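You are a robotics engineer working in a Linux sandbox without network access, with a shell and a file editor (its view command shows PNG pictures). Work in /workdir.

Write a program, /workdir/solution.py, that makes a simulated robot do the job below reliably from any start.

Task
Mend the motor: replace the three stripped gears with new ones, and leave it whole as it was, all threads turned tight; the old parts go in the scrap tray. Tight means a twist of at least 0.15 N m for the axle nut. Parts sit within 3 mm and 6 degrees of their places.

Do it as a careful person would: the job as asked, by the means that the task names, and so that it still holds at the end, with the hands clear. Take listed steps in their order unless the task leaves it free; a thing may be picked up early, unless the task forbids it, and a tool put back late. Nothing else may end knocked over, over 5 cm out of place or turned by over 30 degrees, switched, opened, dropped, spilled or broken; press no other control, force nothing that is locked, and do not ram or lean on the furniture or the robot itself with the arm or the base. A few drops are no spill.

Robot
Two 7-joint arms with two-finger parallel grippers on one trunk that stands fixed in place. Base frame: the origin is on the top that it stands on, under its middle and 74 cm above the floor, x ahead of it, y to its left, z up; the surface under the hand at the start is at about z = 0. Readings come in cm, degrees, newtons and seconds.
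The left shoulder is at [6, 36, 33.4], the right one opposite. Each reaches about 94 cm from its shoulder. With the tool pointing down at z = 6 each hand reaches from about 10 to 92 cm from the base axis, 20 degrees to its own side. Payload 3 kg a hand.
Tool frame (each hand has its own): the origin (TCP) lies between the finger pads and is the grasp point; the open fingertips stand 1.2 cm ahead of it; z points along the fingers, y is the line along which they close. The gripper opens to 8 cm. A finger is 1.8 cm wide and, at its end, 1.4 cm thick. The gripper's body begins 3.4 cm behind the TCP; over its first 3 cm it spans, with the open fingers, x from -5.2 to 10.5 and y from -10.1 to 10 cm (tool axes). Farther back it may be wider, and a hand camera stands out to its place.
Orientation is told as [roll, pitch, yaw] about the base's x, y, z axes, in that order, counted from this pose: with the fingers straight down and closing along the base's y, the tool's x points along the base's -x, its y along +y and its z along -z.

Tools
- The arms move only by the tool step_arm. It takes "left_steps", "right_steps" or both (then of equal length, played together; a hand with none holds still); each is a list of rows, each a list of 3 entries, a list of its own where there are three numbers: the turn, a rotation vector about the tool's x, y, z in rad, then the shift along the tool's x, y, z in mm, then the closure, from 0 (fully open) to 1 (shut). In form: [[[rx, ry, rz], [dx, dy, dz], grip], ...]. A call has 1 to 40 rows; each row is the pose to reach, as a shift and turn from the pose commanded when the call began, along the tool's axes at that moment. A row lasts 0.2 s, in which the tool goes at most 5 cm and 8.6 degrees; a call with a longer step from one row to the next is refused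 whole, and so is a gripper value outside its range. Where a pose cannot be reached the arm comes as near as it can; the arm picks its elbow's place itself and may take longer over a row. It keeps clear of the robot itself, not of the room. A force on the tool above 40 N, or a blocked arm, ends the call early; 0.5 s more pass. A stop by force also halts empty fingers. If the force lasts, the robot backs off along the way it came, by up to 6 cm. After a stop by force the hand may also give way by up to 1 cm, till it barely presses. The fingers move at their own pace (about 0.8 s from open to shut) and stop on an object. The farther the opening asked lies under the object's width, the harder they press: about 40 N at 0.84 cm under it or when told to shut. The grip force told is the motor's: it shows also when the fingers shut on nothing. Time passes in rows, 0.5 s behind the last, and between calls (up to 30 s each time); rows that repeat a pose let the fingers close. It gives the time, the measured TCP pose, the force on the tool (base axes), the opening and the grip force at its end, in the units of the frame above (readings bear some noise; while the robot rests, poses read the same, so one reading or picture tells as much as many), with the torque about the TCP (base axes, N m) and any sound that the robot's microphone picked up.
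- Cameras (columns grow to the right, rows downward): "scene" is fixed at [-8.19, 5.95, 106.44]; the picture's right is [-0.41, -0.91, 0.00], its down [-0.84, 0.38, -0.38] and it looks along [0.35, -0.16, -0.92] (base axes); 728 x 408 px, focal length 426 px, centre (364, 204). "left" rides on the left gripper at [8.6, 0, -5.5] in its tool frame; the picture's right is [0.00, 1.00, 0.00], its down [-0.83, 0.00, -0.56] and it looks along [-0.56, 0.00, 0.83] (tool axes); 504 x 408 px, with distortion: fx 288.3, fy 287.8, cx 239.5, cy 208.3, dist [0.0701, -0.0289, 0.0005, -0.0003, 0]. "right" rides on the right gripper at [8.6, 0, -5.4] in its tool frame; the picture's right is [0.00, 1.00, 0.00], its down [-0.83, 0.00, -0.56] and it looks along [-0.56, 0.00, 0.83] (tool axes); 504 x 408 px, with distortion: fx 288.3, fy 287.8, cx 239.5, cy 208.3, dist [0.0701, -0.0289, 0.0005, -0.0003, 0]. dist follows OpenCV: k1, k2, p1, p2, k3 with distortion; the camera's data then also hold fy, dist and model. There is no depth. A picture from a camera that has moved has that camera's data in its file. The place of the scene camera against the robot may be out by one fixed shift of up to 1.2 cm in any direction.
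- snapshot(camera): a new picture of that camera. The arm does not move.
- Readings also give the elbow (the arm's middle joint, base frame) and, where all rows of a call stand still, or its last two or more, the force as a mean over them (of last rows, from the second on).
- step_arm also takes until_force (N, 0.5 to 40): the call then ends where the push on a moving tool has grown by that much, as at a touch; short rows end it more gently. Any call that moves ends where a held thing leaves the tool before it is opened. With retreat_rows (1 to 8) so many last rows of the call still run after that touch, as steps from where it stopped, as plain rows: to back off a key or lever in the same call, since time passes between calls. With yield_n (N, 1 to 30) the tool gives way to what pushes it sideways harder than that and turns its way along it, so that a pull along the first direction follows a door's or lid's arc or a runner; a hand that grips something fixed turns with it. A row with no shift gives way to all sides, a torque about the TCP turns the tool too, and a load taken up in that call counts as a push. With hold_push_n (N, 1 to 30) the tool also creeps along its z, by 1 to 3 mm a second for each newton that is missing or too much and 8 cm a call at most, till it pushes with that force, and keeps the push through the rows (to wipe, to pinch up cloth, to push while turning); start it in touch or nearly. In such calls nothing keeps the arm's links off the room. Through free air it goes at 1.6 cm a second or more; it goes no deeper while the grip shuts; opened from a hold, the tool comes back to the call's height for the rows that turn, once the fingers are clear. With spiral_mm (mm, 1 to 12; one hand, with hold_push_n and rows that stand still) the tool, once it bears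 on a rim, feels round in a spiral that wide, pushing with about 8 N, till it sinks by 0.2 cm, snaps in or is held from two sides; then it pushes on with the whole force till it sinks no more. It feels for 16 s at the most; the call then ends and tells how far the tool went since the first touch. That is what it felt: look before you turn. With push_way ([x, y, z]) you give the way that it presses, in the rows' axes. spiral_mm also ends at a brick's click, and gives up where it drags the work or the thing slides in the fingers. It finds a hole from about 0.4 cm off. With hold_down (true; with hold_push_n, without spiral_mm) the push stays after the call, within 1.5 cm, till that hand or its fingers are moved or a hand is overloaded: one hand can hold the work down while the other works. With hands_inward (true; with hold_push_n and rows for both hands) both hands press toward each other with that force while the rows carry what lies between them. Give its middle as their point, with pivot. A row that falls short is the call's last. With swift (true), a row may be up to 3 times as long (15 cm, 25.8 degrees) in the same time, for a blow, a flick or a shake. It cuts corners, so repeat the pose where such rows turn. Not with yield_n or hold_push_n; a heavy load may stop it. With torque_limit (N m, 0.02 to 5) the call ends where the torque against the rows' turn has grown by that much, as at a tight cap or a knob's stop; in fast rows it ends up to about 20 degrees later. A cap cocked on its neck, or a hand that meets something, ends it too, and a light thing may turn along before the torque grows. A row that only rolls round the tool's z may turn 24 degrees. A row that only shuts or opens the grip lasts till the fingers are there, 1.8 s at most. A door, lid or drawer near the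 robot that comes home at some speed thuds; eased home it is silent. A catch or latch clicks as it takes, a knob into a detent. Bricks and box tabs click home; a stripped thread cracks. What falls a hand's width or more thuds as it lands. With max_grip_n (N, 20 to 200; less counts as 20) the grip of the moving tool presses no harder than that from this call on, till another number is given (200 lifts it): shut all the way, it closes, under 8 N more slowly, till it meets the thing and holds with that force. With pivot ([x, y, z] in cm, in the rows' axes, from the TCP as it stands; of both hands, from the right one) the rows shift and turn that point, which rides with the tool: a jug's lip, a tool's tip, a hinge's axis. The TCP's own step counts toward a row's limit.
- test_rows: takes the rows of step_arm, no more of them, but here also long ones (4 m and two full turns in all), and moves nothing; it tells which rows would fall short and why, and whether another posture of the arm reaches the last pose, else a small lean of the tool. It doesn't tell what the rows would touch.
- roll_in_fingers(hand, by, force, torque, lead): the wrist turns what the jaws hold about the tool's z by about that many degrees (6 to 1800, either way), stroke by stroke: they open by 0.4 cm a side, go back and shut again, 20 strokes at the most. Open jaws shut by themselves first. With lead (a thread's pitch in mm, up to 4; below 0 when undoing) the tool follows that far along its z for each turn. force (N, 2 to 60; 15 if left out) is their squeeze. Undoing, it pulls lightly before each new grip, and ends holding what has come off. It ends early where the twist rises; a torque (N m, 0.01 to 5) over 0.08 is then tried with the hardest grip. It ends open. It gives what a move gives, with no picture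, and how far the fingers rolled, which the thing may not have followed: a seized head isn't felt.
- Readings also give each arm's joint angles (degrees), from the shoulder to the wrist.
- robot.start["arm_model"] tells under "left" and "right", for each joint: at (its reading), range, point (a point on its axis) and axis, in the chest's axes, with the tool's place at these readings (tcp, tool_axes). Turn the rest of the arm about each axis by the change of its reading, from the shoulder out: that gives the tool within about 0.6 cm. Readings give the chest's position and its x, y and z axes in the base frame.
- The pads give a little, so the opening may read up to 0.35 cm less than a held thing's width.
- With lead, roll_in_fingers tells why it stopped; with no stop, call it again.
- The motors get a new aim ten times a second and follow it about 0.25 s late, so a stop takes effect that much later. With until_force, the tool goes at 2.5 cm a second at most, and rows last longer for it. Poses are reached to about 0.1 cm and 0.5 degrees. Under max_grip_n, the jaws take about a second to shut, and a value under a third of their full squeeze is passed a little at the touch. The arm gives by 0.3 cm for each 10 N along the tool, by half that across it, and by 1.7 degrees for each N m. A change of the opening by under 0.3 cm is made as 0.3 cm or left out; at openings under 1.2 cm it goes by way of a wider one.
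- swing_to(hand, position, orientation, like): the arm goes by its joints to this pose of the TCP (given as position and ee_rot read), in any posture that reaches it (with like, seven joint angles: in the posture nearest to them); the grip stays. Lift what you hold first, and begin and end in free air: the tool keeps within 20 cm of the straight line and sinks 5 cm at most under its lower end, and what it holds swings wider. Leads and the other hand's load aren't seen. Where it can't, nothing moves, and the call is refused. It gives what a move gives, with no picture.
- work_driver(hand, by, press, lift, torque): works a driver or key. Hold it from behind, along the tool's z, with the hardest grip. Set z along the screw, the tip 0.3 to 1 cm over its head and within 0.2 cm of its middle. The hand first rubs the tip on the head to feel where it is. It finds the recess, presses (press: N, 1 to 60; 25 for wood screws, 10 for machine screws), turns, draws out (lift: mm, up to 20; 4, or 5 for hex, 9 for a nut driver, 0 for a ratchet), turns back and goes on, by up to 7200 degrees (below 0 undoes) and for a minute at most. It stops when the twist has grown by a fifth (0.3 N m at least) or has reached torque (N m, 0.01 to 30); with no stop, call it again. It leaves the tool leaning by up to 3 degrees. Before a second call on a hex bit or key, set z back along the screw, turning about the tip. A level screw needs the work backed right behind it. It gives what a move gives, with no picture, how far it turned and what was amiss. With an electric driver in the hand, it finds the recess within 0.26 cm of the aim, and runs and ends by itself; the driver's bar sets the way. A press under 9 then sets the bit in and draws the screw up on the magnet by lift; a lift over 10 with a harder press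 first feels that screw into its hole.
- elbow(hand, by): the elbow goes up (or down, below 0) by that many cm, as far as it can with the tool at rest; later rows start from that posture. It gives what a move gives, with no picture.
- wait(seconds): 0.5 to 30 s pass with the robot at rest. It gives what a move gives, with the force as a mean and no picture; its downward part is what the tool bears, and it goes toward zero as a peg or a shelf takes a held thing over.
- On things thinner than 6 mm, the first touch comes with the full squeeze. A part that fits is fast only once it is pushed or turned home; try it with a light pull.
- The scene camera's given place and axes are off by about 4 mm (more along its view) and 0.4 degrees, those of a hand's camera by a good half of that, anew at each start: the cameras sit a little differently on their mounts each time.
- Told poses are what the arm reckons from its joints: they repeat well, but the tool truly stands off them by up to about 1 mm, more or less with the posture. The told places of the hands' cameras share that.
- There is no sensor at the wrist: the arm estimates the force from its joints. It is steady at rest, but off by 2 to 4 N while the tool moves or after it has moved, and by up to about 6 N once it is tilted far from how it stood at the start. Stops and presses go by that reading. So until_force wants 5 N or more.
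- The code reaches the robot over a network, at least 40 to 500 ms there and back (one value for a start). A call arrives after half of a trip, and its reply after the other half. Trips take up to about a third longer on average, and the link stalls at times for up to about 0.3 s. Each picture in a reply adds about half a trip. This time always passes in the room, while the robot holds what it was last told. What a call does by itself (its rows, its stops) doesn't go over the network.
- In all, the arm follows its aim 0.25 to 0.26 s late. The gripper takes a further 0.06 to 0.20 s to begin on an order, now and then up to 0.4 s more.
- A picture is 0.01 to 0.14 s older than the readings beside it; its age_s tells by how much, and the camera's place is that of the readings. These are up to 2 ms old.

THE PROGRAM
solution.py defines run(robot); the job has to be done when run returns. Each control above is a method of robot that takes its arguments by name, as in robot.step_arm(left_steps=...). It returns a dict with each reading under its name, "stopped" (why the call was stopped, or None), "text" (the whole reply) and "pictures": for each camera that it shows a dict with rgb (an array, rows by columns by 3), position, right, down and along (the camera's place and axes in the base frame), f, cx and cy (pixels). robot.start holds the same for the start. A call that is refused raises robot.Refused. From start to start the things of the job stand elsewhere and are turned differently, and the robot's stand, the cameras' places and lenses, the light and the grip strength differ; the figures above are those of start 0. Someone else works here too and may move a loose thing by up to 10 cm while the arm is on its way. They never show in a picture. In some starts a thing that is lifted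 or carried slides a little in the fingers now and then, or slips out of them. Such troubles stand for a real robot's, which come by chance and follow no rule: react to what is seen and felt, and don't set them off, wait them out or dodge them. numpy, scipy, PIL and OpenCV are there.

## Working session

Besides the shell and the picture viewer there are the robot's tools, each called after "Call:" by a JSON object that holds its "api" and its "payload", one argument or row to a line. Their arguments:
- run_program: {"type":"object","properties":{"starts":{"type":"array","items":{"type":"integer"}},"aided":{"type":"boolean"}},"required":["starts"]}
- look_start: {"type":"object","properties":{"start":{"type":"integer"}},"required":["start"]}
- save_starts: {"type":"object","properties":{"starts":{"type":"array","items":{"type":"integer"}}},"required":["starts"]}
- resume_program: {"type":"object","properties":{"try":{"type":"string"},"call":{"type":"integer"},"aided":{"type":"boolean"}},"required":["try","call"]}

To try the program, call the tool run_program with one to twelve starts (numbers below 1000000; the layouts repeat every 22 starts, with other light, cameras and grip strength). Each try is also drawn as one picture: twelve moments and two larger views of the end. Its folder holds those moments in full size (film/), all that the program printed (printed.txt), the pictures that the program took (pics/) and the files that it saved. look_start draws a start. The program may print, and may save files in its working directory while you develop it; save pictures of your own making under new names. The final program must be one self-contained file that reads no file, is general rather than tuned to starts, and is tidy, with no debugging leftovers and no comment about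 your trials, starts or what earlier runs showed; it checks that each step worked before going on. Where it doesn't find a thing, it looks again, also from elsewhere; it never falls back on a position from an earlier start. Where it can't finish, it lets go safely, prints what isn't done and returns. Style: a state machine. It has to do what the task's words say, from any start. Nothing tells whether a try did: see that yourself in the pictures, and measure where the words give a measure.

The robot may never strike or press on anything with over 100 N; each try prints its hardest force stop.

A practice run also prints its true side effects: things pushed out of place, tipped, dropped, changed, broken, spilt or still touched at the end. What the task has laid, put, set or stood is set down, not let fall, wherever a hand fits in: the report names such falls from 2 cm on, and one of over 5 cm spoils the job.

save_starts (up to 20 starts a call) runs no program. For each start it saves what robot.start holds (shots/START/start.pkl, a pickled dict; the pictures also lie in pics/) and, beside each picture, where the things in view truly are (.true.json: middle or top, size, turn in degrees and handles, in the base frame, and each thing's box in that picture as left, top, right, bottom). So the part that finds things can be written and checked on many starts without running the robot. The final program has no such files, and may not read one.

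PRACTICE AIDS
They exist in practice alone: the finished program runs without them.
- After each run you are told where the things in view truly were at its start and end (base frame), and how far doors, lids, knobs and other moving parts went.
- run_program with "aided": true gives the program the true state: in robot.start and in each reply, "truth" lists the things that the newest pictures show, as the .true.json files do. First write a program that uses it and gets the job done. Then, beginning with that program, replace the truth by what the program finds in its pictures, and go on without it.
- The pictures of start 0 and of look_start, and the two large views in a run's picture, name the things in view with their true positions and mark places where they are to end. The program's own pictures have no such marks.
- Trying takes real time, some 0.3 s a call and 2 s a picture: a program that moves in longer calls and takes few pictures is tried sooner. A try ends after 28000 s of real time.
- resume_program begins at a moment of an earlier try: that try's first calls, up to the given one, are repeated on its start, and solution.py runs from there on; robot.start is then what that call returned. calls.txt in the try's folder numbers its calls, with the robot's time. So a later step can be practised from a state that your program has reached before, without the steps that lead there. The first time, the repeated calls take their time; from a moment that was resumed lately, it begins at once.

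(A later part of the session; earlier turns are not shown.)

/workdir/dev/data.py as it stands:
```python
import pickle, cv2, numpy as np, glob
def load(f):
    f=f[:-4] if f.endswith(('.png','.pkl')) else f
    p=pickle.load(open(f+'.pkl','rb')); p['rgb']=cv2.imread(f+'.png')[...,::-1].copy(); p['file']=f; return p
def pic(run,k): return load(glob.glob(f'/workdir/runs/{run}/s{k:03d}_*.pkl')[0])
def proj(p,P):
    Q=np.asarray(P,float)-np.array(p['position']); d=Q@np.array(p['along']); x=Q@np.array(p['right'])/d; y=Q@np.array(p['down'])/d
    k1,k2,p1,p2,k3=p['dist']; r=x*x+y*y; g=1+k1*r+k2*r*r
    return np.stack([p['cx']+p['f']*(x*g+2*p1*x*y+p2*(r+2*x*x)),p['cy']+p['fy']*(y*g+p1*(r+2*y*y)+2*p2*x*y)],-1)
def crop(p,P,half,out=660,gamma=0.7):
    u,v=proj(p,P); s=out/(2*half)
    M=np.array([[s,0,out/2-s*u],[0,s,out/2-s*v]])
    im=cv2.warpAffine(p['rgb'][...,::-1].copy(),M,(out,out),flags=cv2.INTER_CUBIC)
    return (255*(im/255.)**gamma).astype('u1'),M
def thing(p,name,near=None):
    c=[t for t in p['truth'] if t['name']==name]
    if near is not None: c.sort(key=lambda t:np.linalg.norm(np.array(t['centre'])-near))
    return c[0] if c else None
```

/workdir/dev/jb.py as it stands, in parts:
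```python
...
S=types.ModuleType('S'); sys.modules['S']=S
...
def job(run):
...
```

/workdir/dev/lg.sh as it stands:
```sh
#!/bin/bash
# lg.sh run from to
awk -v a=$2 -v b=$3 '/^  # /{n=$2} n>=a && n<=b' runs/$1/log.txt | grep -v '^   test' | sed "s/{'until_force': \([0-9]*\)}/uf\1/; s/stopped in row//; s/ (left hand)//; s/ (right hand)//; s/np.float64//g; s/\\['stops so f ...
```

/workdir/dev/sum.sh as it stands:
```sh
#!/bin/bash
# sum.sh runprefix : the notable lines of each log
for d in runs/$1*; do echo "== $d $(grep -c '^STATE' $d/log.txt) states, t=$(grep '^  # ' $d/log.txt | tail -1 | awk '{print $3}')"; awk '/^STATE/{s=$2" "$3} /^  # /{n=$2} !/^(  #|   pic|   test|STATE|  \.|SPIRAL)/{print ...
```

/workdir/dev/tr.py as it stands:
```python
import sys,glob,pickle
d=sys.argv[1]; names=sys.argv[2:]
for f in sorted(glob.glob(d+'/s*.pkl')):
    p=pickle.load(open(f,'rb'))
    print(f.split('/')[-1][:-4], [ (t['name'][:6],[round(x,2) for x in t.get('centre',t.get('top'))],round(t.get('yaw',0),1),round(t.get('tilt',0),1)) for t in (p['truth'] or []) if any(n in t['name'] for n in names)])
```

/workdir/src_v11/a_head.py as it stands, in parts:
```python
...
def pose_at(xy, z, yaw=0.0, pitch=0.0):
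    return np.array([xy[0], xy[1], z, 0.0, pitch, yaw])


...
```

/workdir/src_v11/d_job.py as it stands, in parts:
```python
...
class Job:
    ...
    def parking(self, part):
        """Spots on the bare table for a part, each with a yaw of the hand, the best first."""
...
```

Call:
{"api": "run_program", "payload": {
  "starts": [314,315,316,317,318,319,320,321],
  "aided": true
}}

```text
start 314: the program ran to its end; ended at 1038 s after 412 calls; force stops 0; side effects: none; picture: runs/044_start314/film.png
truly, at the start (base frame, cm): planet gear middle [24.9, -26.1, 2.9], turned -82.0 degrees; planet gear middle [26.0, -33.6, 2.9], turned -51.0 degrees; planet gear middle [27.0, -41.0, 2.9], turned -20.0 degrees; hub shell middle [15.0, -8.0, 9.0], turned -90.0 degrees; axle nut middle [15.0, -8.0, 14.9], turned -90.0 degrees; mot scrap top [20.5, 17.9, 0.4], turned -106.0 degrees; hub motor leaflet middle [44.4, -8.2, 13.3], turned -90.0 degrees
truly, at the end (base frame, cm): hub shell middle [14.4, -8.2, 9.0], turned -93.0 degrees; axle nut middle [14.4, -8.2, 14.9], turned -110.0 degrees; stripped gear middle [18.6, 11.4, 1.0], turned -105.0 degrees; stripped gear middle [22.5, 19.8, 1.0], turned -18.0 degrees; stripped gear middle [16.0, 17.1, 1.0], turned -23.0 degrees; mot scrap top [20.5, 17.9, 0.4], turned -106.0 degrees; scrap tray middle [20.5, 17.9, 1.5], turned -106.0 degrees; hub motor core middle [14.4, -8.2, 8.0], turned -93.0 degrees; hub motor leaflet middle [44.4, -8.2, 13.3], turned -90.0 degrees; yellow t-shirt middle [33.1, 44.1, 3.5], its own corners (two of the hem, then the upper outer ends) [[27.1, 41.7, 0.1], [32.2, 46.4, 0.1], [43.9, 43.1, 0.1], [35.5, 40.3, 0.1]], the middle of its top edge [34.7,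 41.9, 7.6], 17% lying open
CAUGHT spacer [-0.02 -0.03  1.    0.1   0.1  -0.1 ]
The motor is mended.

start 315: the program ran to its end; ended at 1161 s after 593 calls; force stops 0; side effects: none; picture: runs/044_start315/film.png
truly, at the start (base frame, cm): planet gear middle [27.0, -22.8, 2.9], turned -100.0 degrees; planet gear middle [25.7, -30.2, 2.9], turned -69.0 degrees; planet gear middle [24.4, -37.6, 2.9], turned -38.0 degrees; hub shell middle [15.0, -8.0, 9.0], turned -90.0 degrees; axle spacer middle [15.0, -8.0, 13.6], turned -90.0 degrees; axle nut middle [15.0, -8.0, 14.9], turned -90.0 degrees; mot scrap top [18.2, 17.6, 0.4], turned -115.0 degrees; hub motor leaflet middle [43.8, -6.0, 13.3], turned -91.0 degrees; yellow lead middle [38.2, -57.6, 0.3]; green lead middle [30.3, -57.5, 0.3]; white lead middle [45.9, -56.0, 0.3]; yellow plug middle [36.1, -67.1, 0.6], turned 0.0 degrees; white plug middle [43.9, -65.6, 0.6], turned 0.0 degrees; yellow plug middle [40.1, -67.1, 0.6], turned 0.0 degrees; green plug middle [32.3, -67.1, 0.6], turned 0.0 degrees; gear board middle [25.7, -30.2, 1.5], turned -100.0 degrees
truly, at the end (base frame, cm): hub shell middle [14.9, -7.4, 9.0], turned -86.0 degrees; axle spacer middle [14.9, -7.4, 13.7], turned -95.0 degrees; axle nut middle [39.8, 23.1, 1.1], turned -21.0 degrees; stripped gear middle [18.7, 14.8, 1.0], turned -30.0 degrees; stripped gear middle [15.2, 11.4, 1.0], turned -120.0 degrees; stripped gear middle [18.9, 20.3, 1.0], turned -49.0 degrees; mot scrap top [18.2, 17.6, 0.4], turned -115.0 degrees; yellow t-shirt middle [33.1, 44.1, 3.5], its own corners (two of the hem, then the upper outer ends) [[27.1, 41.7, 0.1], [32.2, 46.4, 0.1], [43.9, 43.1, 0.1], [35.5, 40.3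, 0.1]], the middle of its top edge [34.7, 41.9, 7.6], 17% lying open; scrap tray middle [18.2, 17.6, 1.5], turned -115.0 degrees; hub motor leaflet middle [43.8, -6.0, 13.3], turned -91.0 degrees; hub motor core middle [14.9, -7.4, 8.0], turned -87.0 degrees
FOUND [  39.76   23.44    1.19 -179.51   -1.12  -86.53]
Not done: fit axle nut

start 316: the program ran to its end; ended at 928 s after 383 calls; force stops 0; side effects: none; picture: runs/044_start316/film.png
truly, at the start (base frame, cm): planet gear middle [22.4, -14.7, 2.9], turned -88.0 degrees; planet gear middle [22.7, -22.2, 2.9], turned -57.0 degrees; planet gear middle [23.0, -29.7, 2.9], turned -26.0 degrees; hub shell middle [15.0, 2.0, 9.0], turned -90.0 degrees; axle nut middle [15.0, 2.0, 14.9], turned -90.0 degrees; mot scrap top [24.4, 27.1, 0.4], turned -101.0 degrees; hub motor leaflet middle [45.4, 4.9, 13.3], turned -91.0 degrees
truly, at the end (base frame, cm): hub shell middle [14.3, 1.6, 9.0], turned -94.0 degrees; axle nut middle [14.3, 1.6, 14.9], turned 69.0 degrees; stripped gear middle [25.2, 24.7, 1.0], turned -15.0 degrees; stripped gear middle [23.2, 21.2, 1.0], turned -103.0 degrees; stripped gear middle [28.1, 31.1, 1.0], turned -15.0 degrees; mot scrap top [24.4, 27.1, 0.4], turned -101.0 degrees; scrap tray middle [24.4, 27.1, 1.5], turned -101.0 degrees; hub motor core middle [14.3, 1.6, 8.0], turned -94.0 degrees; hub motor leaflet middle [45.4, 4.9, 13.3], turned -91.0 degrees; yellow t-shirt middle [33.1, 54.1, 3.5], its own corners (two of the hem, then the upper outer ends) [[27.1, 51.7, 0.1], [32.2, 56.4, 0.1], [43.9, 53.1, 0.1], [35.6, 50.2, 0.1]], the middle of its top edge [34.7, 51.9, 7.6], 17% lying open
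CAUGHT spacer [-0.06 -0.04  0.98  0.2  -0.2   0.  ]
The motor is mended.

start 317: the program ran to its end; ended at 1007 s after 417 calls; force stops 0; side effects: none; picture: runs/044_start317/film.png
truly, at the start (base frame, cm): planet gear middle [22.9, -20.7, 2.9], turned -93.0 degrees; planet gear middle [22.5, -28.2, 2.9], turned -62.0 degrees; planet gear middle [22.1, -35.7, 2.9], turned -31.0 degrees; hub shell middle [15.0, -8.0, 9.0], turned -90.0 degrees; axle spacer middle [15.0, -8.0, 13.6], turned -90.0 degrees; axle nut middle [15.0, -8.0, 14.9], turned -90.0 degrees; hub motor leaflet middle [43.0, -7.0, 13.3], turned -88.0 degrees; green lead middle [30.3, -57.5, 0.3]; blue lead middle [22.6, -57.6, 0.3]; yellow lead middle [38.2, -57.6, 0.3]; gear board middle [22.5, -28.2, 1.5], turned -93.0 degrees; white lead middle [45.9, -56.0, 0.3]; green plug middle [28.3, -67.1, 0.6], turned 0.0 degrees; green plug middle [32.3, -67.1, 0.6], turned 0.0 degrees; blue plug middle [24.5, -67.1, 0.6], turned 0.0 degrees; yellow plug middle [36.1, -67.1, 0.6], turned 0.0 degrees
truly, at the end (base frame, cm): hub shell middle [15.6, -7.9, 9.0], turned -87.0 degrees; axle spacer middle [15.6, -8.0, 13.6], turned -177.0 degrees; axle nut middle [15.6, -7.9, 14.9], turned -48.0 degrees; stripped gear middle [24.0, 13.6, 1.0], turned 0.0 degrees; stripped gear middle [21.5, 9.3, 1.0], turned -105.0 degrees; stripped gear middle [20.7, 18.8, 1.0], turned -20.0 degrees; mot scrap top [22.4, 16.1, 0.4], turned -98.0 degrees; scrap tray middle [22.4, 16.1, 1.5], turned -98.0 degrees; hub motor core middle [15.6, -7.9, 8.0], turned -87.0 degrees; hub motor leaflet middle [43.0, -7.0, 13.3], turned -88.0 degrees; gear board middle [22.5, -28.2, 1.5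], turned -93.0 degrees
ROLLED OVER [-65.5   7.5  70.5 122.2 -30.   60.9 110.8]
The motor is mended.

start 318: the program ran to its end; ended at 1009 s after 453 calls; force stops 0; side effects: none; picture: runs/044_start318/film.png
truly, at the start (base frame, cm): planet gear middle [20.5, -3.2, 2.9], turned -80.0 degrees; planet gear middle [21.8, -10.6, 2.9], turned -49.0 degrees; planet gear middle [23.2, -18.0, 2.9], turned -18.0 degrees; hub shell middle [15.0, 12.0, 9.0], turned -90.0 degrees; axle nut middle [15.0, 12.0, 14.9], turned -90.0 degrees; mot scrap top [25.0, 32.9, 0.4], turned -92.0 degrees; hub motor leaflet middle [43.3, 12.2, 13.3], turned -90.0 degrees
truly, at the end (base frame, cm): planet gear middle [11.5, 11.6, 8.9], turned -10.0 degrees; planet gear middle [16.3, 8.4, 8.9], turned 163.0 degrees; planet gear middle [16.7, 14.3, 8.9], turned 3.0 degrees; hub shell middle [14.9, 11.4, 9.0], turned -94.0 degrees; axle spacer middle [14.8, 11.5, 13.6], turned -110.0 degrees; axle nut middle [14.8, 11.4, 14.9], turned 69.0 degrees; stripped gear middle [26.9, 35.2, 1.0], turned -166.0 degrees; stripped gear middle [23.4, 30.7, 1.0], turned 174.0 degrees; stripped gear middle [24.8, 25.9, 1.0], turned 90.0 degrees; mot scrap top [25.0, 32.9, 0.4], turned -92.0 degrees; scrap tray middle [25.0, 32.9, 1.5], turned -92.0 degrees; hub motor leaflet middle [43.3, 12.2, 13.3], turned -90.0 degrees; hub motor core middle [14.8, 11.4, 8.0], turned -93.0 degrees; yellow t-shirt middle [33.1, 64.1, 3.5], its own corners (two of the hem, then the upper outer ends) [[27.1, 61.7, 0.1], [32.2, 66.4, 0.1], [43.9, 63.1, 0.1], [35.5, 60.3, 0.1]], the middle of its top edge [34.7, 61.9, 7.6], 17% lying open
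SPIRAL new gear [ 0.04 -0.03 -0.13  0.09 -0.01  0.13]
The motor is mended.

start 319: the program ran to its end; ended at 982 s after 417 calls; force stops 0; side effects: none; picture: runs/044_start319/film.png
truly, at the start (base frame, cm): planet gear middle [23.5, -13.9, 2.9], turned -90.0 degrees; planet gear middle [23.5, -21.4, 2.9], turned -59.0 degrees; planet gear middle [23.6, -28.9, 2.9], turned -28.0 degrees; hub shell middle [15.0, 2.0, 9.0], turned -90.0 degrees; axle nut middle [15.0, 2.0, 14.9], turned -90.0 degrees; mot scrap top [25.9, 27.8, 0.4], turned -91.0 degrees; hub motor leaflet middle [45.6, 1.9, 13.3], turned -85.0 degrees
truly, at the end (base frame, cm): hub shell middle [15.4, 2.5, 9.0], turned -86.0 degrees; axle nut middle [15.5, 2.5, 14.9], turned 71.0 degrees; stripped gear middle [27.3, 25.3, 1.0], turned -1.0 degrees; stripped gear middle [25.9, 21.1, 1.0], turned -91.0 degrees; stripped gear middle [25.5, 30.3, 1.0], turned -20.0 degrees; mot scrap top [25.9, 27.8, 0.4], turned -91.0 degrees; scrap tray middle [25.9, 27.8, 1.5], turned -91.0 degrees; hub motor core middle [15.5, 2.5, 8.0], turned -87.0 degrees; hub motor leaflet middle [45.6, 1.9, 13.3], turned -85.0 degrees; yellow t-shirt middle [33.1, 54.1, 3.5], its own corners (two of the hem, then the upper outer ends) [[27.1, 51.7, 0.1], [32.2, 56.4, 0.1], [43.9, 53.1, 0.1], [35.6, 50.2, 0.1]], the middle of its top edge [34.7, 51.9, 7.6], 17% lying open
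SPIRAL new gear [ 0.11  0.05 -0.14  0.01 -0.11  0.12]
The motor is mended.

start 320: the program ran to its end; ended at 4177 s after 1760 calls; force stops 1, the hardest at 40 N; side effects: none; picture: runs/044_start320/film.png
truly, at the start (base frame, cm): planet gear middle [25.3, -13.2, 2.9], turned -115.0 degrees; planet gear middle [22.1, -20.0, 2.9], turned -84.0 degrees; hub shell middle [15.0, 2.0, 9.0], turned -90.0 degrees; axle spacer middle [15.0, 2.0, 13.6], turned -90.0 degrees; axle nut middle [15.0, 2.0, 14.9], turned -90.0 degrees; mot scrap top [22.1, 25.6, 0.4], turned -116.0 degrees; hub motor leaflet middle [45.1, 2.6, 13.3], turned -93.0 degrees
truly, at the end (base frame, cm): hub shell middle [15.0, 2.0, 9.0], turned -90.0 degrees; axle spacer middle [15.0, 2.0, 13.7], turned -65.0 degrees; axle nut middle [70.7, 36.5, 0.6], turned -162.0 degrees; stripped gear middle [22.9, 22.7, 1.0], turned -30.0 degrees; stripped gear middle [26.9, 28.4, 1.0], turned -30.0 degrees; stripped gear middle [20.9, 28.8, 1.0], turned -21.0 degrees; mot scrap top [22.1, 25.6, 0.4], turned -116.0 degrees; gear board middle [22.2, -20.0, 1.5], turned -115.0 degrees; green lead middle [30.3, -47.5, 0.3]; blue lead middle [22.6, -47.6, 0.3]; yellow lead middle [38.2, -47.6, 0.3]; white lead middle [45.9, -46.0, 0.3]; green plug middle [32.3, -57.1, 0.6], turned 0.0 degrees; yellow plug middle [36.1, -57.1, 0.6], turned 0.0 degrees; hub motor core middle [15.0, 1.9, 8.0], turned -90.0 degrees; hub motor leaflet middle [47.3, 2.4, 13.3], turned -98.0 degrees
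search: axle nut not found
Not done: fit axle nut

start 321: the program ran to its end; ended at 1107 s after 420 calls; force stops 1, the hardest at 40 N; side effects: none; picture: runs/044_start321/film.png
truly, at the start (base frame, cm): planet gear middle [27.0, -25.3, 2.9], turned -108.0 degrees; planet gear middle [24.7, -32.5, 2.9], turned -77.0 degrees; planet gear middle [22.3, -39.6, 2.9], turned -46.0 degrees; hub shell middle [15.0, -8.0, 9.0], turned -90.0 degrees; axle nut middle [15.0, -8.0, 14.9], turned -90.0 degrees; mot scrap top [20.0, 13.9, 0.4], turned -104.0 degrees; hub motor leaflet middle [44.7, -7.0, 13.3], turned -86.0 degrees; yellow lead middle [38.2, -57.6, 0.3]; white lead middle [45.9, -56.0, 0.3]; gear board middle [24.7, -32.5, 1.5], turned -108.0 degrees; green lead middle [30.3, -57.5, 0.3]; blue lead middle [22.6, -57.6, 0.3]; white plug middle [43.9, -65.6, 0.6], turned 0.0 degrees; yellow plug middle [36.1, -67.1, 0.6], turned 0.0 degrees; yellow plug middle [40.1, -67.1, 0.6], turned 0.0 degrees; white plug middle [47.9, -65.6, 0.6], turned 0.0 degrees
truly, at the end (base frame, cm): hub shell middle [15.5, -8.3, 9.0], turned -93.0 degrees; axle nut middle [15.5, -8.3, 14.9], turned -48.0 degrees; stripped gear middle [22.8, 10.8, 1.0], turned -15.0 degrees; stripped gear middle [18.3, 7.3, 1.0], turned -105.0 degrees; stripped gear middle [20.4, 16.3, 1.0], turned -35.0 degrees; mot scrap top [20.0, 13.9, 0.4], turned -104.0 degrees; scrap tray middle [20.0, 13.9, 1.5], turned -104.0 degrees; hub motor core middle [15.5, -8.3, 8.0], turned -93.0 degrees; hub motor leaflet middle [44.7, -7.0, 13.3], turned -86.0 degrees
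SPIRAL new gear [ 0.02  0.04 -0.15 -0.1  -0.31 -0.22]
The motor is mended.
```

```bash
cd /workdir; dev/sum.sh 044_start315 170 | grep -v AGAIN; dev/sum.sh 044_start320 170 | grep -v AGAIN; dev/sum.sh 044_start321 170 | grep -v AGAIN; grep -h "MOTOR MOVED" runs/044*/log.txt
```

```text
== runs/044_start315 168 states, t=1160.8
  [175 lift stripped] DRAG [-0.45  0.89]
  [175 lift stripped] lift: dragged on purpose
  [188 check_motor stripped] MOTOR MOVED [-0.08  0.59  0.   -0.   -0.    3.75]
  [272 fit new] fit: the part has left the fingers
  [286 search new] FOUND [ 28.5  -28.26   1.74   0.     0.     4.31]
  [394 carry axle] carry: the part has left the fingers
  [406 search axle] FOUND [ 25.05   2.03   1.21 179.78   1.08 -88.13]
  [433 search axle] FOUND [ 39.52  23.87   1.28 123.08 -55.43 -50.56]
  [462 search axle] FOUND [  37.92   24.07    1.21 -180.69    0.73  -37.73]
  [492 search axle] FOUND [ 39.84  23.47   1.3  122.81 -55.92 -60.44]
  [518 search axle] FOUND [ 39.77  23.47   1.19 179.15  -0.48 -31.5 ]
  [545 search axle] FOUND [ 40.24  23.21   1.3  123.06 -56.12 -63.14]
  [572 search axle] FOUND [  39.76   23.44    1.19 -179.51   -1.12  -86.53]
  [593 withdraw axle] Not done: fit axle nut
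  [593 withdraw axle] real seconds 1741
== runs/044_start320 140 states, t=4176.6
  [134 lift stripped] HARD step_arm [' the hardest at 40 N']
  [135 lift stripped] DRAG [ 0.03 -1.  ]
  [135 lift stripped] lift: dragged on purpose
  [342 fit hub] fit: the part has left the fingers
  [357 search hub] FOUND [ 56.56  43.18   0.     0.     0.   135.45]
  [369 lift hub] lift: the part has left the fingers
  [549 search hub] search: hub shell not found
  [565 search hub] FOUND [ 61.32  42.47   0.     0.     0.   134.69]
  [637 search axle] LEANT
  [679 search axle] ROLLED OVER [-86.9 -25.3 114.1 106.9  25.7  64.7 107.8]
  [802 search axle] ROLLED OVER [ 160.9  -25.9  -87.   147.2  -21.9   18.4 -209.9]
  [887 search axle] FOUND [ 70.87  36.54   0.     0.     0.   107.19]
  [1141 search axle] search: axle nut not found
  [1159 search axle] FOUND [70.96 36.49  0.    0.    0.   47.62]
  [1758 search axle] search: axle nut not found
  [1760 withdraw axle] Not done: fit axle nut
  [1760 withdraw axle] real seconds 6527
== runs/044_start321 126 states, t=1107.0
  [175 lift stripped] HARD step_arm [' the hardest at 40 N']
  [176 lift stripped] DRAG [ 0.75 -0.66]
  [176 lift stripped] lift: dragged on purpose
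  [189 check_motor stripped] MOTOR MOVED [ 0.44 -0.22 -0.   -0.01  0.   -2.46]
  [420 finish ] The motor is mended.
  [420 finish ] real seconds 1683
MOTOR MOVED [-0.59 -0.19  0.    0.   -0.   -0.95]
MOTOR MOVED [-0.08  0.59  0.   -0.   -0.    3.75]
MOTOR MOVED [-0.71 -0.36  0.    0.    0.02 -3.88]
MOTOR MOVED [ 0.55  0.1   0.   -0.    0.    3.18]
MOTOR MOVED [-0.19 -0.56  0.    0.    0.01 -3.21]
MOTOR MOVED [ 0.44  0.56  0.   -0.01  0.    3.78]
MOTOR MOVED [ 0.44 -0.22 -0.   -0.01  0.   -2.46]
```

```bash
cd /workdir; dev/lg.sh 044_start315 386 466 150 | grep -v "^STATE next\|elbow" | awk '/STATE search/{s=1} /^FOUND/{s=0} !(s && /^  #/)' | cut -c1-135; python dev/tr.py runs/044_start315 "axle nut" | tail -32 | cut -c1-130
```

```text
  # 387 798.8 r1269   [24.0,1.81,3.72] [-0.1,-0.3,-108.1] [1.4,-1.5,2.6] 3.31 [58.6,16.2,2.6,156.5,-3.5,7.2,-43.5]  
  # 388 801.0 r1272  uf7 [24.08,1.84,1.65] [0.1,0.1,-108.0] [2.0,-2.3,0.9] 3.31 [60.6,20.7,0.5,155.2,-4.8,4.2,-42.2]  
  # 390 802.3 r1274   [24.08,1.84,1.66] [0.1,0.1,-108.0] [2.1,-2.4,1.2] 1.84 [60.6,20.7,0.5,155.2,-4.8,4.2,-42.2]  
STATE lift axle nut
  # 391 803.9 r1277   [24.06,1.91,4.09] [0.1,0.2,-108.0] [2.2,-2.2,-1.4] 1.84 [61.5,15.4,0.3,156.7,-1.8,8.0,-44.5]  
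  # 392 804.9 r1279   [24.08,1.91,6.62] [0.1,0.1,-108.0] [0.4,-1.3,0.0] 1.41 [60.9,10.0,0.9,157.8,-1.6,12.3,-44.7]  
STATE carry axle nut
   pic s064_carry_axle (call 393)
  # 394 805.8 r1281   [24.09,1.89,6.62] [0.1,0.1,-108.0] [0.3,-1.3,0.1] 0.0 [60.9,10.0,0.9,157.8,-1.6,12.3,-44.7] STOP  1: the held thi
carry: the part has left the fingers
STATE recover axle nut
   pic s065_recover_axle (call 395)
  # 396 807.2 r1283   [24.09,1.89,6.62] [0.1,0.1,-108.0] [0.4,-1.3,0.1] 3.19 [60.9,10.0,0.9,157.8,-1.6,12.3,-44.7]  
  # 398 808.7 r1285   [24.04,1.92,9.52] [0.1,0.1,-108.0] [4.0,-1.9,-1.1] 3.19 [60.5,3.9,1.5,158.7,-0.9,17.5,-45.1]  
STATE resume axle nut
STATE search axle nut
   pic s066_search_axle (call 401)
   pic s067_search_axle (call 404)
   pic s068_search_axle (call 407)
  . EXAMINE [24.94  1.82  0.6 ] 0.5085614302679311 [ 25.05   2.03   1.21 179.78   1.08 -88.13]
FOUND [ 25.05   2.03   1.21 179.78   1.08 -88.13]
STATE reach_for_loose_part axle nut
  # 409 835.5 r1325   [25.07,2.02,7.62] [0.2,-18.8,-107.0] [-0.7,-3.3,-0.3] 3.7 [57.5,9.6,9.4,154.4,81.6,10.5,-120.5]  
STATE grasp axle nut
  # 410 836.7 r1327   [25.06,1.99,3.76] [0.0,-19.2,-107.0] [1.1,-2.5,-0.2] 3.7 [56.3,18.3,10.2,148.7,97.7,9.4,-137.9]  
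  # 411 838.9 r1329  uf7 [25.01,2.1,1.62] [0.2,-18.8,-106.6] [0.7,-2.9,0.9] 3.7 [57.4,22.8,9.0,145.6,106.1,9.0,-146.5]  
  # 413 840.2 r1331   [25.01,2.09,1.62] [0.2,-18.8,-106.6] [0.7,-2.9,0.9] 2.36 [57.4,22.8,9.0,145.6,106.1,9.0,-146.5]  
STATE lift axle nut
  # 414 841.8 r1333   [25.0,2.1,4.11] [0.2,-18.8,-106.6] [0.8,-2.1,-0.2] 2.36 [56.3,17.6,10.7,149.2,97.0,8.7,-136.5]  
  # 415 842.8 r1334   [25.03,2.06,6.6] [0.2,-18.8,-106.6] [2.2,-1.1,-1.9] 2.36 [56.2,12.0,11.0,153.0,86.4,9.5,-125.1]  
STATE carry axle nut
STATE set_aside axle nut
  # 417 848.8 r1346   [28.21,18.55,23.56] [-0.7,18.7,-10.6] [1.9,-2.3,-1.3] 2.36 [11.2,-31.9,22.9,160.4,19.8,68.8,8.3]  
  # 418 853.0 r1353   [40.05,24.08,7.53] [-1.2,46.0,60.2] [1.4,0.3,1.4] 2.36 [-5.2,15.0,8.8,147.4,51.0,53.6,20.1]  
  # 419 854.0 r1356   [39.93,23.78,4.9] [-1.2,46.0,60.1] [-0.1,-0.5,0.7] 2.36 [-4.9,19.8,9.3,146.1,52.9,50.7,17.4]  
  # 420 856.2 r1360  uf7 [39.92,23.82,2.59] [-1.9,46.2,59.6] [2.2,-0.4,0.0] 2.36 [-5.1,24.2,9.5,144.6,54.5,48.6,14.4]  
  # 421 858.6 r1364  uf6 [39.87,23.79,1.78] [-1.9,46.2,59.7] [1.2,-2.4,2.1] 2.36 [-5.1,25.6,9.6,144.1,55.0,47.9,13.6] STOP  9: touch 
  # 422 859.6 r1365   [39.86,23.79,1.78] [-1.9,46.2,60.2] [0.0,-1.3,1.9] 3.15 [-5.2,25.6,9.7,144.2,55.5,47.7,13.5]  
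  # 423 861.0 r1366   [39.82,23.77,7.76] [-1.9,46.1,60.2] [0.8,-0.6,1.1] 3.15 [-5.2,14.2,9.2,148.1,52.1,53.4,19.8]  
STATE search axle nut
   pic s069_search_axle (call 426)
   pic s070_search_axle (call 431)
   pic s071_search_axle (call 434)
  . EXAMINE [39.15 23.59  0.6 ] 0.32353830176084153 [ 39.52  23.87   1.28 123.08 -55.43 -50.56]
FOUND [ 39.52  23.87   1.28 123.08 -55.43 -50.56]
STATE reach_for_loose_part axle nut
  # 437 886.4 r1400   [39.34,23.32,7.5] [0.4,0.1,-112.5] [2.2,1.9,-0.1] 3.67 [0.5,5.5,18.1,163.3,-9.0,11.2,-85.2]  
STATE grasp axle nut
  # 438 887.6 r1402   [39.29,23.36,3.68] [-0.3,-0.1,-112.4] [1.5,-0.9,0.8] 3.67 [7.0,14.5,8.4,160.7,-21.0,5.6,-76.3]  
  # 439 889.8 r1404  uf7 [39.28,23.33,1.54] [0.2,0.0,-112.3] [3.0,0.7,0.4] 3.67 [13.5,19.5,1.4,159.4,-24.4,1.1,-73.1]  
  # 441 891.0 r1406   [39.27,23.33,1.53] [0.2,0.0,-112.3] [3.0,0.8,0.3] 2.39 [13.5,19.5,1.4,159.4,-24.4,1.1,-73.0]  
STATE lift axle nut
  # 442 892.6 r1408   [39.3,23.33,4.06] [0.2,0.0,-112.3] [3.0,-2.1,-1.3] 2.39 [6.9,13.6,8.5,161.2,-21.4,5.5,-75.9]  
  # 443 893.6 r1409   [39.29,23.31,6.56] [0.1,0.0,-112.3] [2.8,-1.5,-1.7] 2.39 [0.1,7.8,17.2,162.8,-13.5,9.9,-81.8]  
STATE carry axle nut
STATE set_aside axle nut
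  # 446 897.8 r1416   [38.17,24.41,7.68] [-0.3,-20.1,-120.0] [3.2,-3.9,0.8] 2.39 [-19.2,5.5,35.5,159.9,39.2,26.2,-140.8]  
  # 447 898.8 r1417   [38.66,25.18,5.12] [-0.2,-20.0,-120.0] [2.0,-1.5,0.9] 2.39 [-19.3,12.4,33.5,158.5,36.6,21.0,-141.6]  
  # 448 901.2 r1420  uf7 [38.59,25.21,2.68] [-0.2,-20.0,-120.1] [2.1,-2.3,0.3] 2.39 [-18.7,18.5,32.3,157.4,35.7,16.0,-142.4]  
  # 449 903.9 r1423  uf6 [38.64,25.22,1.7] [-0.3,-20.0,-120.1] [0.5,-2.9,0.7] 2.39 [-18.3,20.9,31.6,156.8,35.1,14.3,-142.7] STOP  10: t
  # 450 904.9 r1424   [38.59,25.18,1.7] [-0.3,-20.0,-120.1] [0.3,-1.8,0.2] 3.19 [-18.3,20.9,31.7,156.8,35.2,14.2,-142.7]  
  # 451 906.3 r1425   [38.6,25.18,7.7] [-0.2,-19.8,-120.0] [0.7,-1.1,-1.0] 3.19 [-20.5,5.7,35.3,159.6,38.0,26.3,-141.0]  
STATE search axle nut
   pic s072_search_axle (call 455)
   pic s073_search_axle (call 459)
   pic s074_search_axle (call 463)
  . EXAMINE [37.79 23.8   0.6 ] 0.5353727823380345 [  37.92   24.07    1.21 -180.69    0.73  -37.73]
FOUND [  37.92   24.07    1.21 -180.69    0.73  -37.73]
STATE reach_for_loose_part axle nut
  # 466 934.2 r1455   [37.86,24.12,7.51] [0.1,-19.1,-114.5] [3.0,-1.8,0.4] 3.69 [-66.8,20.2,72.6,164.0,-4.0,16.1,-104.8]  
STATE grasp axle nut
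s055_reach_for_loose_part_hub [('axle n', [24.1, 1.8, 0.6], -77.0, 0)]
s056_carry_hub [('axle n', [24.1, 1.8, 0.6], -77.0, 0)]
s057_fit_hub [('axle n', [24.1, 1.8, 0.6], -77.0, 0)]
s058_check_seat_hub [('axle n', [24.1, 1.8, 0.6], -77.0, 0)]
s059_reach_for_loose_part_spacer [('axle n', [24.1, 1.8, 0.6], -77.0, 0)]
s060_carry_spacer [('axle n', [24.1, 1.8, 0.6], -77.0, 0)]
s061_fit_spacer [('axle n', [24.1, 1.8, 0.6], -77.0, 0)]
s062_check_seat_spacer [('axle n', [24.1, 1.8, 0.6], -77.0, 0)]
s063_reach_for_loose_part_axle [('axle n', [24.1, 1.8, 0.6], -77.0, 0)]
s064_carry_axle [('axle n', [24.1, 1.4, 1.0], 69.0, 156)]
s065_recover_axle [('axle n', [25.0, 2.0, 0.6], 32.0, 180)]
s066_search_axle [('axle n', [25.0, 2.0, 0.6], 32.0, 180)]
s067_search_axle [('axle n', [25.0, 2.0, 0.6], 32.0, 180)]
s068_search_axle [('axle n', [25.0, 2.0, 0.6], 32.0, 180)]
s069_search_axle [('axle n', [39.3, 23.3, 1.1], 168.0, 107)]
s070_search_axle [('axle n', [39.3, 23.3, 1.1], 168.0, 107)]
s071_search_axle [('axle n', [39.3, 23.3, 1.1], 168.0, 107)]
s072_search_axle [('axle n', [38.0, 24.1, 0.6], -179.0, 180)]
s073_search_axle [('axle n', [38.0, 24.1, 0.6], -179.0, 180)]
s074_search_axle [('axle n', [38.0, 24.1, 0.6], -179.0, 180)]
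s075_search_axle [('axle n', [39.6, 23.0, 1.1], -22.0, 107)]
s076_search_axle [('axle n', [39.6, 23.0, 1.1], -22.0, 107)]
s077_search_axle [('axle n', [39.6, 23.0, 1.1], -22.0, 107)]
s078_search_axle [('axle n', [39.8, 23.5, 0.6], -2.0, 180)]
s079_search_axle [('axle n', [39.8, 23.5, 0.6], -2.0, 180)]
s080_search_axle [('axle n', [39.8, 23.5, 0.6], -2.0, 180)]
s081_search_axle [('axle n', [40.0, 22.7, 1.1], 155.0, 107)]
s082_search_axle [('axle n', [40.0, 22.7, 1.1], 155.0, 107)]
s083_search_axle [('axle n', [40.0, 22.7, 1.1], 155.0, 107)]
s084_search_axle [('axle n', [39.8, 23.5, 0.6], -175.0, 180)]
s085_search_axle [('axle n', [39.8, 23.5, 0.6], -175.0, 180)]
s086_search_axle [('axle n', [39.8, 23.5, 0.6], -175.0, 180)]
```

```bash
cd /workdir; python dev/tr.py runs/044_start320 "axle nut" "hub shell" "axle spacer" | awk '{k=$0; sub(/^[^ ]* /,"",k); if(k!=p) print; p=k}' | cut -c1-170 | head -50; grep "EXAMINE\|SURVEY" runs/044_start320/log.txt | cut -c1-150 | head -40; dev/lg.sh 044_start320 630 640 210
```

```text
s000_find_motor_axle [('hub sh', [15.0, 2.0, 9.0], -90.0, 0), ('axle s', [15.0, 2.0, 13.6], -90.0, 0), ('axle n', [15.0, 2.0, 14.9], -90.0, 0)]
s008_carry_axle [('hub sh', [15.0, 2.0, 9.0], -90.0, 0), ('axle s', [15.0, 2.0, 13.7], -90.0, 0), ('axle n', [14.9, 1.9, 19.5], 94.0, 1)]
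s009_set_aside_axle [('hub sh', [15.0, 2.0, 9.0], -90.0, 0), ('axle s', [15.0, 2.0, 13.7], -90.0, 0), ('axle n', [61.9, 39.8, 6.6], -146.0, 0)]
s010_set_aside_axle [('hub sh', [15.0, 2.0, 9.0], -90.0, 0), ('axle s', [15.0, 2.0, 13.7], -90.0, 0), ('axle n', [61.9, 39.8, 0.6], -146.0, 0)]
s011_carry_spacer [('hub sh', [15.0, 2.0, 9.0], -90.0, 0), ('axle s', [15.0, 2.0, 18.1], -88.0, 1), ('axle n', [61.9, 39.8, 0.6], -146.0, 0)]
s012_set_aside_spacer [('hub sh', [15.0, 2.0, 9.0], -90.0, 0), ('axle s', [39.9, 31.9, 6.6], 8.0, 1), ('axle n', [61.9, 39.8, 0.6], -146.0, 0)]
s013_set_aside_spacer [('hub sh', [15.0, 2.0, 9.0], -90.0, 0), ('axle s', [39.9, 31.9, 0.7], 8.0, 0), ('axle n', [61.9, 39.8, 0.6], -146.0, 0)]
s014_carry_hub [('hub sh', [15.1, 2.0, 21.4], -90.0, 0), ('axle s', [39.9, 31.9, 0.7], 8.0, 0), ('axle n', [61.9, 39.8, 0.6], -146.0, 0)]
s015_set_aside_hub [('hub sh', [48.0, 39.8, 10.1], 35.0, 0), ('axle s', [39.9, 31.9, 0.7], 8.0, 0), ('axle n', [61.9, 39.8, 0.6], -146.0, 0)]
s016_set_aside_hub [('hub sh', [48.1, 39.8, 4.0], 35.0, 0), ('axle s', [39.9, 31.9, 0.7], 8.0, 0), ('axle n', [61.9, 39.8, 0.6], -146.0, 0)]
s054_carry_hub [('hub sh', [48.0, 39.9, 9.0], 35.0, 0), ('axle s', [39.9, 31.9, 0.7], 8.0, 0), ('axle n', [61.9, 39.8, 0.6], -146.0, 0)]
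s055_recover_hub [('hub sh', [56.5, 43.1, 4.0], 35.0, 0), ('axle s', [39.9, 31.9, 0.7], 8.0, 0), ('axle n', [63.6, 39.5, 0.6], -136.0, 0)]
s060_recover_hub [('hub sh', [61.3, 42.4, 4.0], 34.0, 0), ('axle s', [39.9, 31.9, 0.7], 8.0, 0), ('axle n', [70.7, 36.5, 0.6], -162.0, 0)]
s103_carry_hub [('hub sh', [61.2, 42.5, 9.0], 34.0, 0), ('axle s', [39.9, 31.9, 0.7], 8.0, 0), ('axle n', [70.7, 36.5, 0.6], -162.0, 0)]
s104_fit_hub [('hub sh', [15.1, 2.0, 21.6], -90.0, 0), ('axle s', [39.9, 31.9, 0.7], 8.0, 0), ('axle n', [70.7, 36.5, 0.6], -162.0, 0)]
s105_check_seat_hub [('hub sh', [15.0, 2.0, 9.0], -90.0, 0), ('axle s', [39.9, 31.9, 0.7], 8.0, 0), ('axle n', [70.7, 36.5, 0.6], -162.0, 0)]
s107_carry_spacer [('hub sh', [15.0, 2.0, 9.0], -90.0, 0), ('axle s', [39.9, 32.0, 5.7], 8.0, 0), ('axle n', [70.7, 36.5, 0.6], -162.0, 0)]
s108_fit_spacer [('hub sh', [15.0, 2.0, 9.0], -90.0, 0), ('axle s', [15.1, 2.1, 18.4], -64.0, 0), ('axle n', [70.7, 36.5, 0.6], -162.0, 0)]
s109_check_seat_spacer [('hub sh', [15.0, 2.0, 9.0], -90.0, 0), ('axle s', [15.0, 2.0, 13.7], -65.0, 0), ('axle n', [70.7, 36.5, 0.6], -162.0, 0)]
  . SURVEY [15.07  2.    5.    0.04  0.01 10.2 ] [ 0.05 -0.1   0.62  0.06  0.3  -0.48] [22.1  25.5  -0.   -0.    0.   64.22] [35.87  2.73  0.   -0.01 
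  . EXAMINE [56.52 43.21  4.  ] 0.6317918836289952 [56.56 43.18 -0.01  0.12 -0.04 15.45]
  . EXAMINE [61.31 42.5   4.  ] 0.6205227537694213 [61.35 42.47 -0.01  0.02 -0.03 14.71]
  . EXAMINE [61.31 42.47  4.  ] 0.6402028079816233 [61.32 42.47 -0.   -0.03 -0.01 14.69]
  . EXAMINE [70.67 36.56  0.6 ] 0.6209071050466188 [71.04 36.45 -0.53 -5.79 -1.42 46.69]
  . EXAMINE [35.05 19.85  0.6 ] 0.15547808112788075 [ 36.57  21.94   0.25  46.97 -10.57  96.55]
  . EXAMINE [40.84 49.43  0.6 ] 0.13729332294750157 [  40.81   48.78    1.78   40.04  -26.88 -152.66]
  . EXAMINE [10.6  15.93  0.6 ] 0.019825286105129895 [12.85 12.55  3.03 16.09  2.02 -9.53]
  . EXAMINE [30.61 41.93  0.6 ] 0.070954913680464 [ 29.51  43.36   0.77 115.58 -57.26 -32.69]
  . EXAMINE [ 32.47 -31.16   0.6 ] 0.01615188326162915 [ 32.84 -30.74   2.05 106.28   1.95  16.  ]
  . EXAMINE [ 32.78 -26.79   0.6 ] 0.055587313855523596 [ 32.17 -26.57   0.8   34.23 -31.97 -57.65]
  . EXAMINE [ 32.78 -24.91   0.6 ] 0.020701654044580728 [ 33.73 -24.66   3.26  -5.62  -2.63  43.16]
  . EXAMINE [10.69  1.73  0.6 ] 0.1196419566335521 [ 12.87   1.35   4.63 113.92 -52.45  47.44]
  . EXAMINE [ 19.28 -20.77   2.1 ] 0.061751833149969 [ 18.39 -20.15   0.43   4.75 -50.47 -30.57]
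  . EXAMINE [ 28.7  -12.11   2.1 ] 0.148437311930137 [ 29.19 -11.65   2.   169.82   7.36 -15.51]
  . EXAMINE [24.01 -9.61  2.1 ] 0.08029277185450007 [  23.82   -9.93    1.22  127.92  -50.35 -175.75]
  . EXAMINE [  5.26 -28.04   0.6 ] 0.12735611406538644 [  5.74 -27.82   2.2  180.     0.   -30.  ]
  . EXAMINE [ 20.53 -17.33   2.1 ] 0.05729439562905926 [  19.59  -17.15    0.28   48.06  -14.84 -101.65]
  . EXAMINE [ 24.32 -10.86   2.1 ] 0.14219923257640898 [  26.42  -13.92    4.2    32.02  -41.1  -158.27]
  . EXAMINE [ 26.82 -15.86   2.1 ] 0.07922662186042041 [  26.5   -14.72    0.74   50.05  -15.29 -131.24]
  . EXAMINE [ 23.07 -10.55   2.1 ] 0.05484722974093754 [ 23.66  -9.7    0.92   3.85 -31.9   89.14]
  . EXAMINE [70.77 36.6   0.6 ] 0.6323566264514812 [ 70.9   36.52  -0.28  -2.73   2.54 107.19]
  . EXAMINE [32.8  43.41  0.6 ] 0.10498598760242024 [ 34.41  45.17   2.55  19.2  -42.98 104.28]
  . EXAMINE [39.68 49.66  0.6 ] 0.11858799293765773 [ 38.81  49.03   1.39 164.89 -66.08 -90.51]
  . EXAMINE [36.57 44.9   0.6 ] 0.11689305278942225 [  35.95   44.54   -0.01    6.72  -14.65 -168.  ]
  . EXAMINE [58.97 21.26  0.6 ] 0.14485533715378332 [  58.55   20.89    0.34 -162.47    0.76 -103.63]
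  . EXAMINE [34.37 44.33  0.6 ] 0.14572186075580779 [  35.59   44.51    1.39 -174.56   -8.63  -61.14]
  . EXAMINE [41.87 23.7   0.6 ] 0.08036260092924298 [ 41.92  23.79   0.33  50.01 -19.74  -9.83]
  . EXAMINE [ 27.76 -14.3    2.1 ] 0.12289107394970966 [ 29.15 -13.38   0.24  35.02 -42.84 109.22]
  . EXAMINE [32.64 41.18  0.6 ] 0.08023258589539152 [31.22 43.99  3.27  0.83 -7.84 51.96]
  . EXAMINE [35.45 43.37  0.6 ] 0.09386672101541182 [ 35.82  43.1    0.65 172.6  -73.67 116.99]
  . EXAMINE [ 25.88 -10.86   2.1 ] 0.11672960382708863 [  24.08  -10.13    1.48  136.91  -47.16 -179.56]
  . EXAMINE [ 28.7  -13.67   2.1 ] 0.13061522621149796 [ 29.12 -12.24   2.42 164.98   3.21 -45.71]
  . EXAMINE [ 23.03 -17.33   2.1 ] 0.06662644170156876 [ 26.77 -15.47   4.84 137.51 -78.64 169.8 ]
  . EXAMINE [26.82 -9.92  2.1 ] 0.09111475677426045 [ 27.1  -10.07   0.93 102.99 -55.42 -28.03]
  . EXAMINE [15.89 -1.11 12.13] 0.15453492718770417 [ 16.46   0.61  11.66  18.13 -43.78 -71.08]
  . EXAMINE [ 20.34 -12.63   0.6 ] 0.08276472942928645 [  19.71   -9.18    3.45   17.1    -4.83 -151.37]
  . EXAMINE [ 15.53 -22.86   2.1 ] 0.06405501576542627 [  16.73  -21.81    2.2   122.14  -75.1  -137.64]
  . EXAMINE [15.78 -6.68  0.6 ] 0.1023940472621431 [ 15.44  -3.07   4.05 133.84 -58.1  -41.83]
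  . EXAMINE [ 25.26 -15.55   2.1 ] 0.16326527098913268 [ 25.34 -13.17   1.85   6.66  -9.99  30.3 ]
  # 631 1400.4 r1924 elbow {'by': 15} [59.5,35.0,16.75] [-0.1,25.2,-120.1] [-0.2,-0.2,-0.3] 8.0 [58.5,17.0,-54.0,136.8,-23.2,24.7,-92.7]  
  # 633 1403.2 r1926   [52.68,45.84,22.0] [0.1,-0.2,-120.3] [0.0,-1.1,-1.3] 8.0 [57.1,-7.1,-69.2,139.7,-9.5,43.3,-125.3]  
   pic s114_search_axle (call 634)
  # 635 1406.1 r1930 elbow {'by': 15} [52.7,45.81,22.01] [0.0,-0.1,-120.3] [0.0,-1.0,-1.5] 8.0 [57.1,-7.1,-69.2,139.7,-9.6,43.3,-125.2]  
  # 637 1409.9 r1933   [59.04,36.8,22.02] [0.2,25.3,-180.0] [-0.1,1.2,1.2] 8.0 [66.5,1.7,-65.8,146.6,10.5,7.6,-189.1]  
LEANT
  # 638 1412.2 r1935   [58.85,36.76,9.8] [-0.2,24.3,-179.5] [0.7,0.6,-0.5] 8.0 [-2.9,20.9,7.9,143.4,30.1,-9.7,-206.3] STOP  4: the arm was blocked ['the left forearm leant on something, up to 10 N']
  # 640 1415.3 r1937   [56.37,38.05,21.96] [0.3,0.2,-179.9] [-0.6,1.3,0.7] 8.0 [17.2,1.6,-19.6,134.9,1.2,43.3,-183.2]  
```

```bash
cd /workdir; grep -n -A24 "def parking" src/d_job.py | tail -12; ls runs/044_start320/*.png | sed 's/.*\///' | awk 'NR>=50 && NR<=62' | tr '\n' ' '; ls runs/044_start320/*.png | wc -l
```

```text
276-                room = min(free, self.gaps(points, hand)[1:].min(), self.clutter_gap(points, hand) + 0.5)
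277-                if room > 1:
278-                    found.append((cost + 6 * max(0, 3 - room) + 3 * cramp(arm, hand), (spot[:2], hand[5])))
279-        return cheapest_first(found)
280-
281-    # ------------------------------------------------ seeing
282-
283-    def seek(self, what, shape, guess, reach, lookouts, count=1, turn=180.0):
284-        """Looks from one place after another till that many of a thing are seen."""
285-        for xy, yaw in lookouts:
286-            view = self.look_from(xy, yaw)
287-            found = locate(view, shape, guess, reach, turn=turn)
s048_check_seat_new.png s049_reach_for_loose_part_retaining.png s050_carry_retaining.png s051_fit_retaining.png s052_check_seat_retaining.png s053_reach_for_loose_part_hub.png s054_carry_hub.png s055_recover_hub.png s056_search_hub.png s057_search_hub.png s058_search_hub.png s059_reach_for_loose_part_hub.png s060_recover_hub.png 360
```

```bash
cd /workdir; for f in runs/0[234]*/log.txt; do awk -v f=$f '/^FOUND \[/{p=$0; next} p!=""{ if($0 !~ /^STATE/) print f, p; p=""}' $f; done | cut -c1-130; cat > dev/t67.py <<'P'
import sys,os; sys.path.insert(0,'/workdir/dev')
from jb import *
for run in sys.argv[1:]:
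    j=job(run); out=[]
    j.shell_spot=j.parking(j.shell)[0][0]
    for part in (j.nut,j.spacer,j.shell,j.plate):
        j.moves=[(part,j.set_aside)]; part.in_motor=False; part.pose=None
        sp=j.parking(part); spot,yaw=sp[0]; part.pose=S.pose_at(spot,0); out.append((spot-[0,round(j.axle[1])]).astype(int).tolist())
    print(run,j.arm.name,'m',round(j.axle[1]),'edge',j.bench.far_edge,'leaf',j.leaflet[[0,1,5]].round(),out)
P
python dev/t67.py 044_start314 044_start315 044_start316 044_start318 044_start319 044_start320 043_start311 043_start308
```

```text
runs/035_start231/log.txt FOUND [ 48.19  32.04   3.74  89.92 -16.88 175.11]
runs/044_start320/log.txt FOUND [ 70.87  36.54   0.     0.     0.   107.19]
runs/044_start320/log.txt FOUND [70.96 36.49  0.    0.    0.   47.62]
044_start314 left m -8 edge 74.0 leaf [35. -8. -1.] [[26, 8], [56, 38], [42, 34], [56, 48]]
044_start315 left m -8 edge 73.0 leaf [34. -5. -1.] [[38, 32], [62, 40], [50, 40], [54, 54]]
044_start316 left m 2 edge 73.0 leaf [36.  5. -1.] [[62, 42], [40, 32], [48, 40], [54, 54]]
044_start318 right m 12 edge 73.0 leaf [34. 13. -0.] [[56, -38], [62, -38], [44, -32], [56, -50]]
044_start319 left m 2 edge 73.0 leaf [36.  1.  5.] [[62, 40], [58, 46], [48, 38], [52, 52]]
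044_start320 left m 2 edge 73.0 leaf [36.  3. -4.] [[28, 4], [62, 38], [48, 38], [56, 50]]
043_start311 left m 2 edge 73.0 leaf [35. -0. 14.] [[30, -22], [50, 42], [40, 34], [58, 46]]
043_start308 left m -8 edge 73.0 leaf [34. -8. -0.] [[62, 38], [40, 30], [48, 38], [54, 52]]
```

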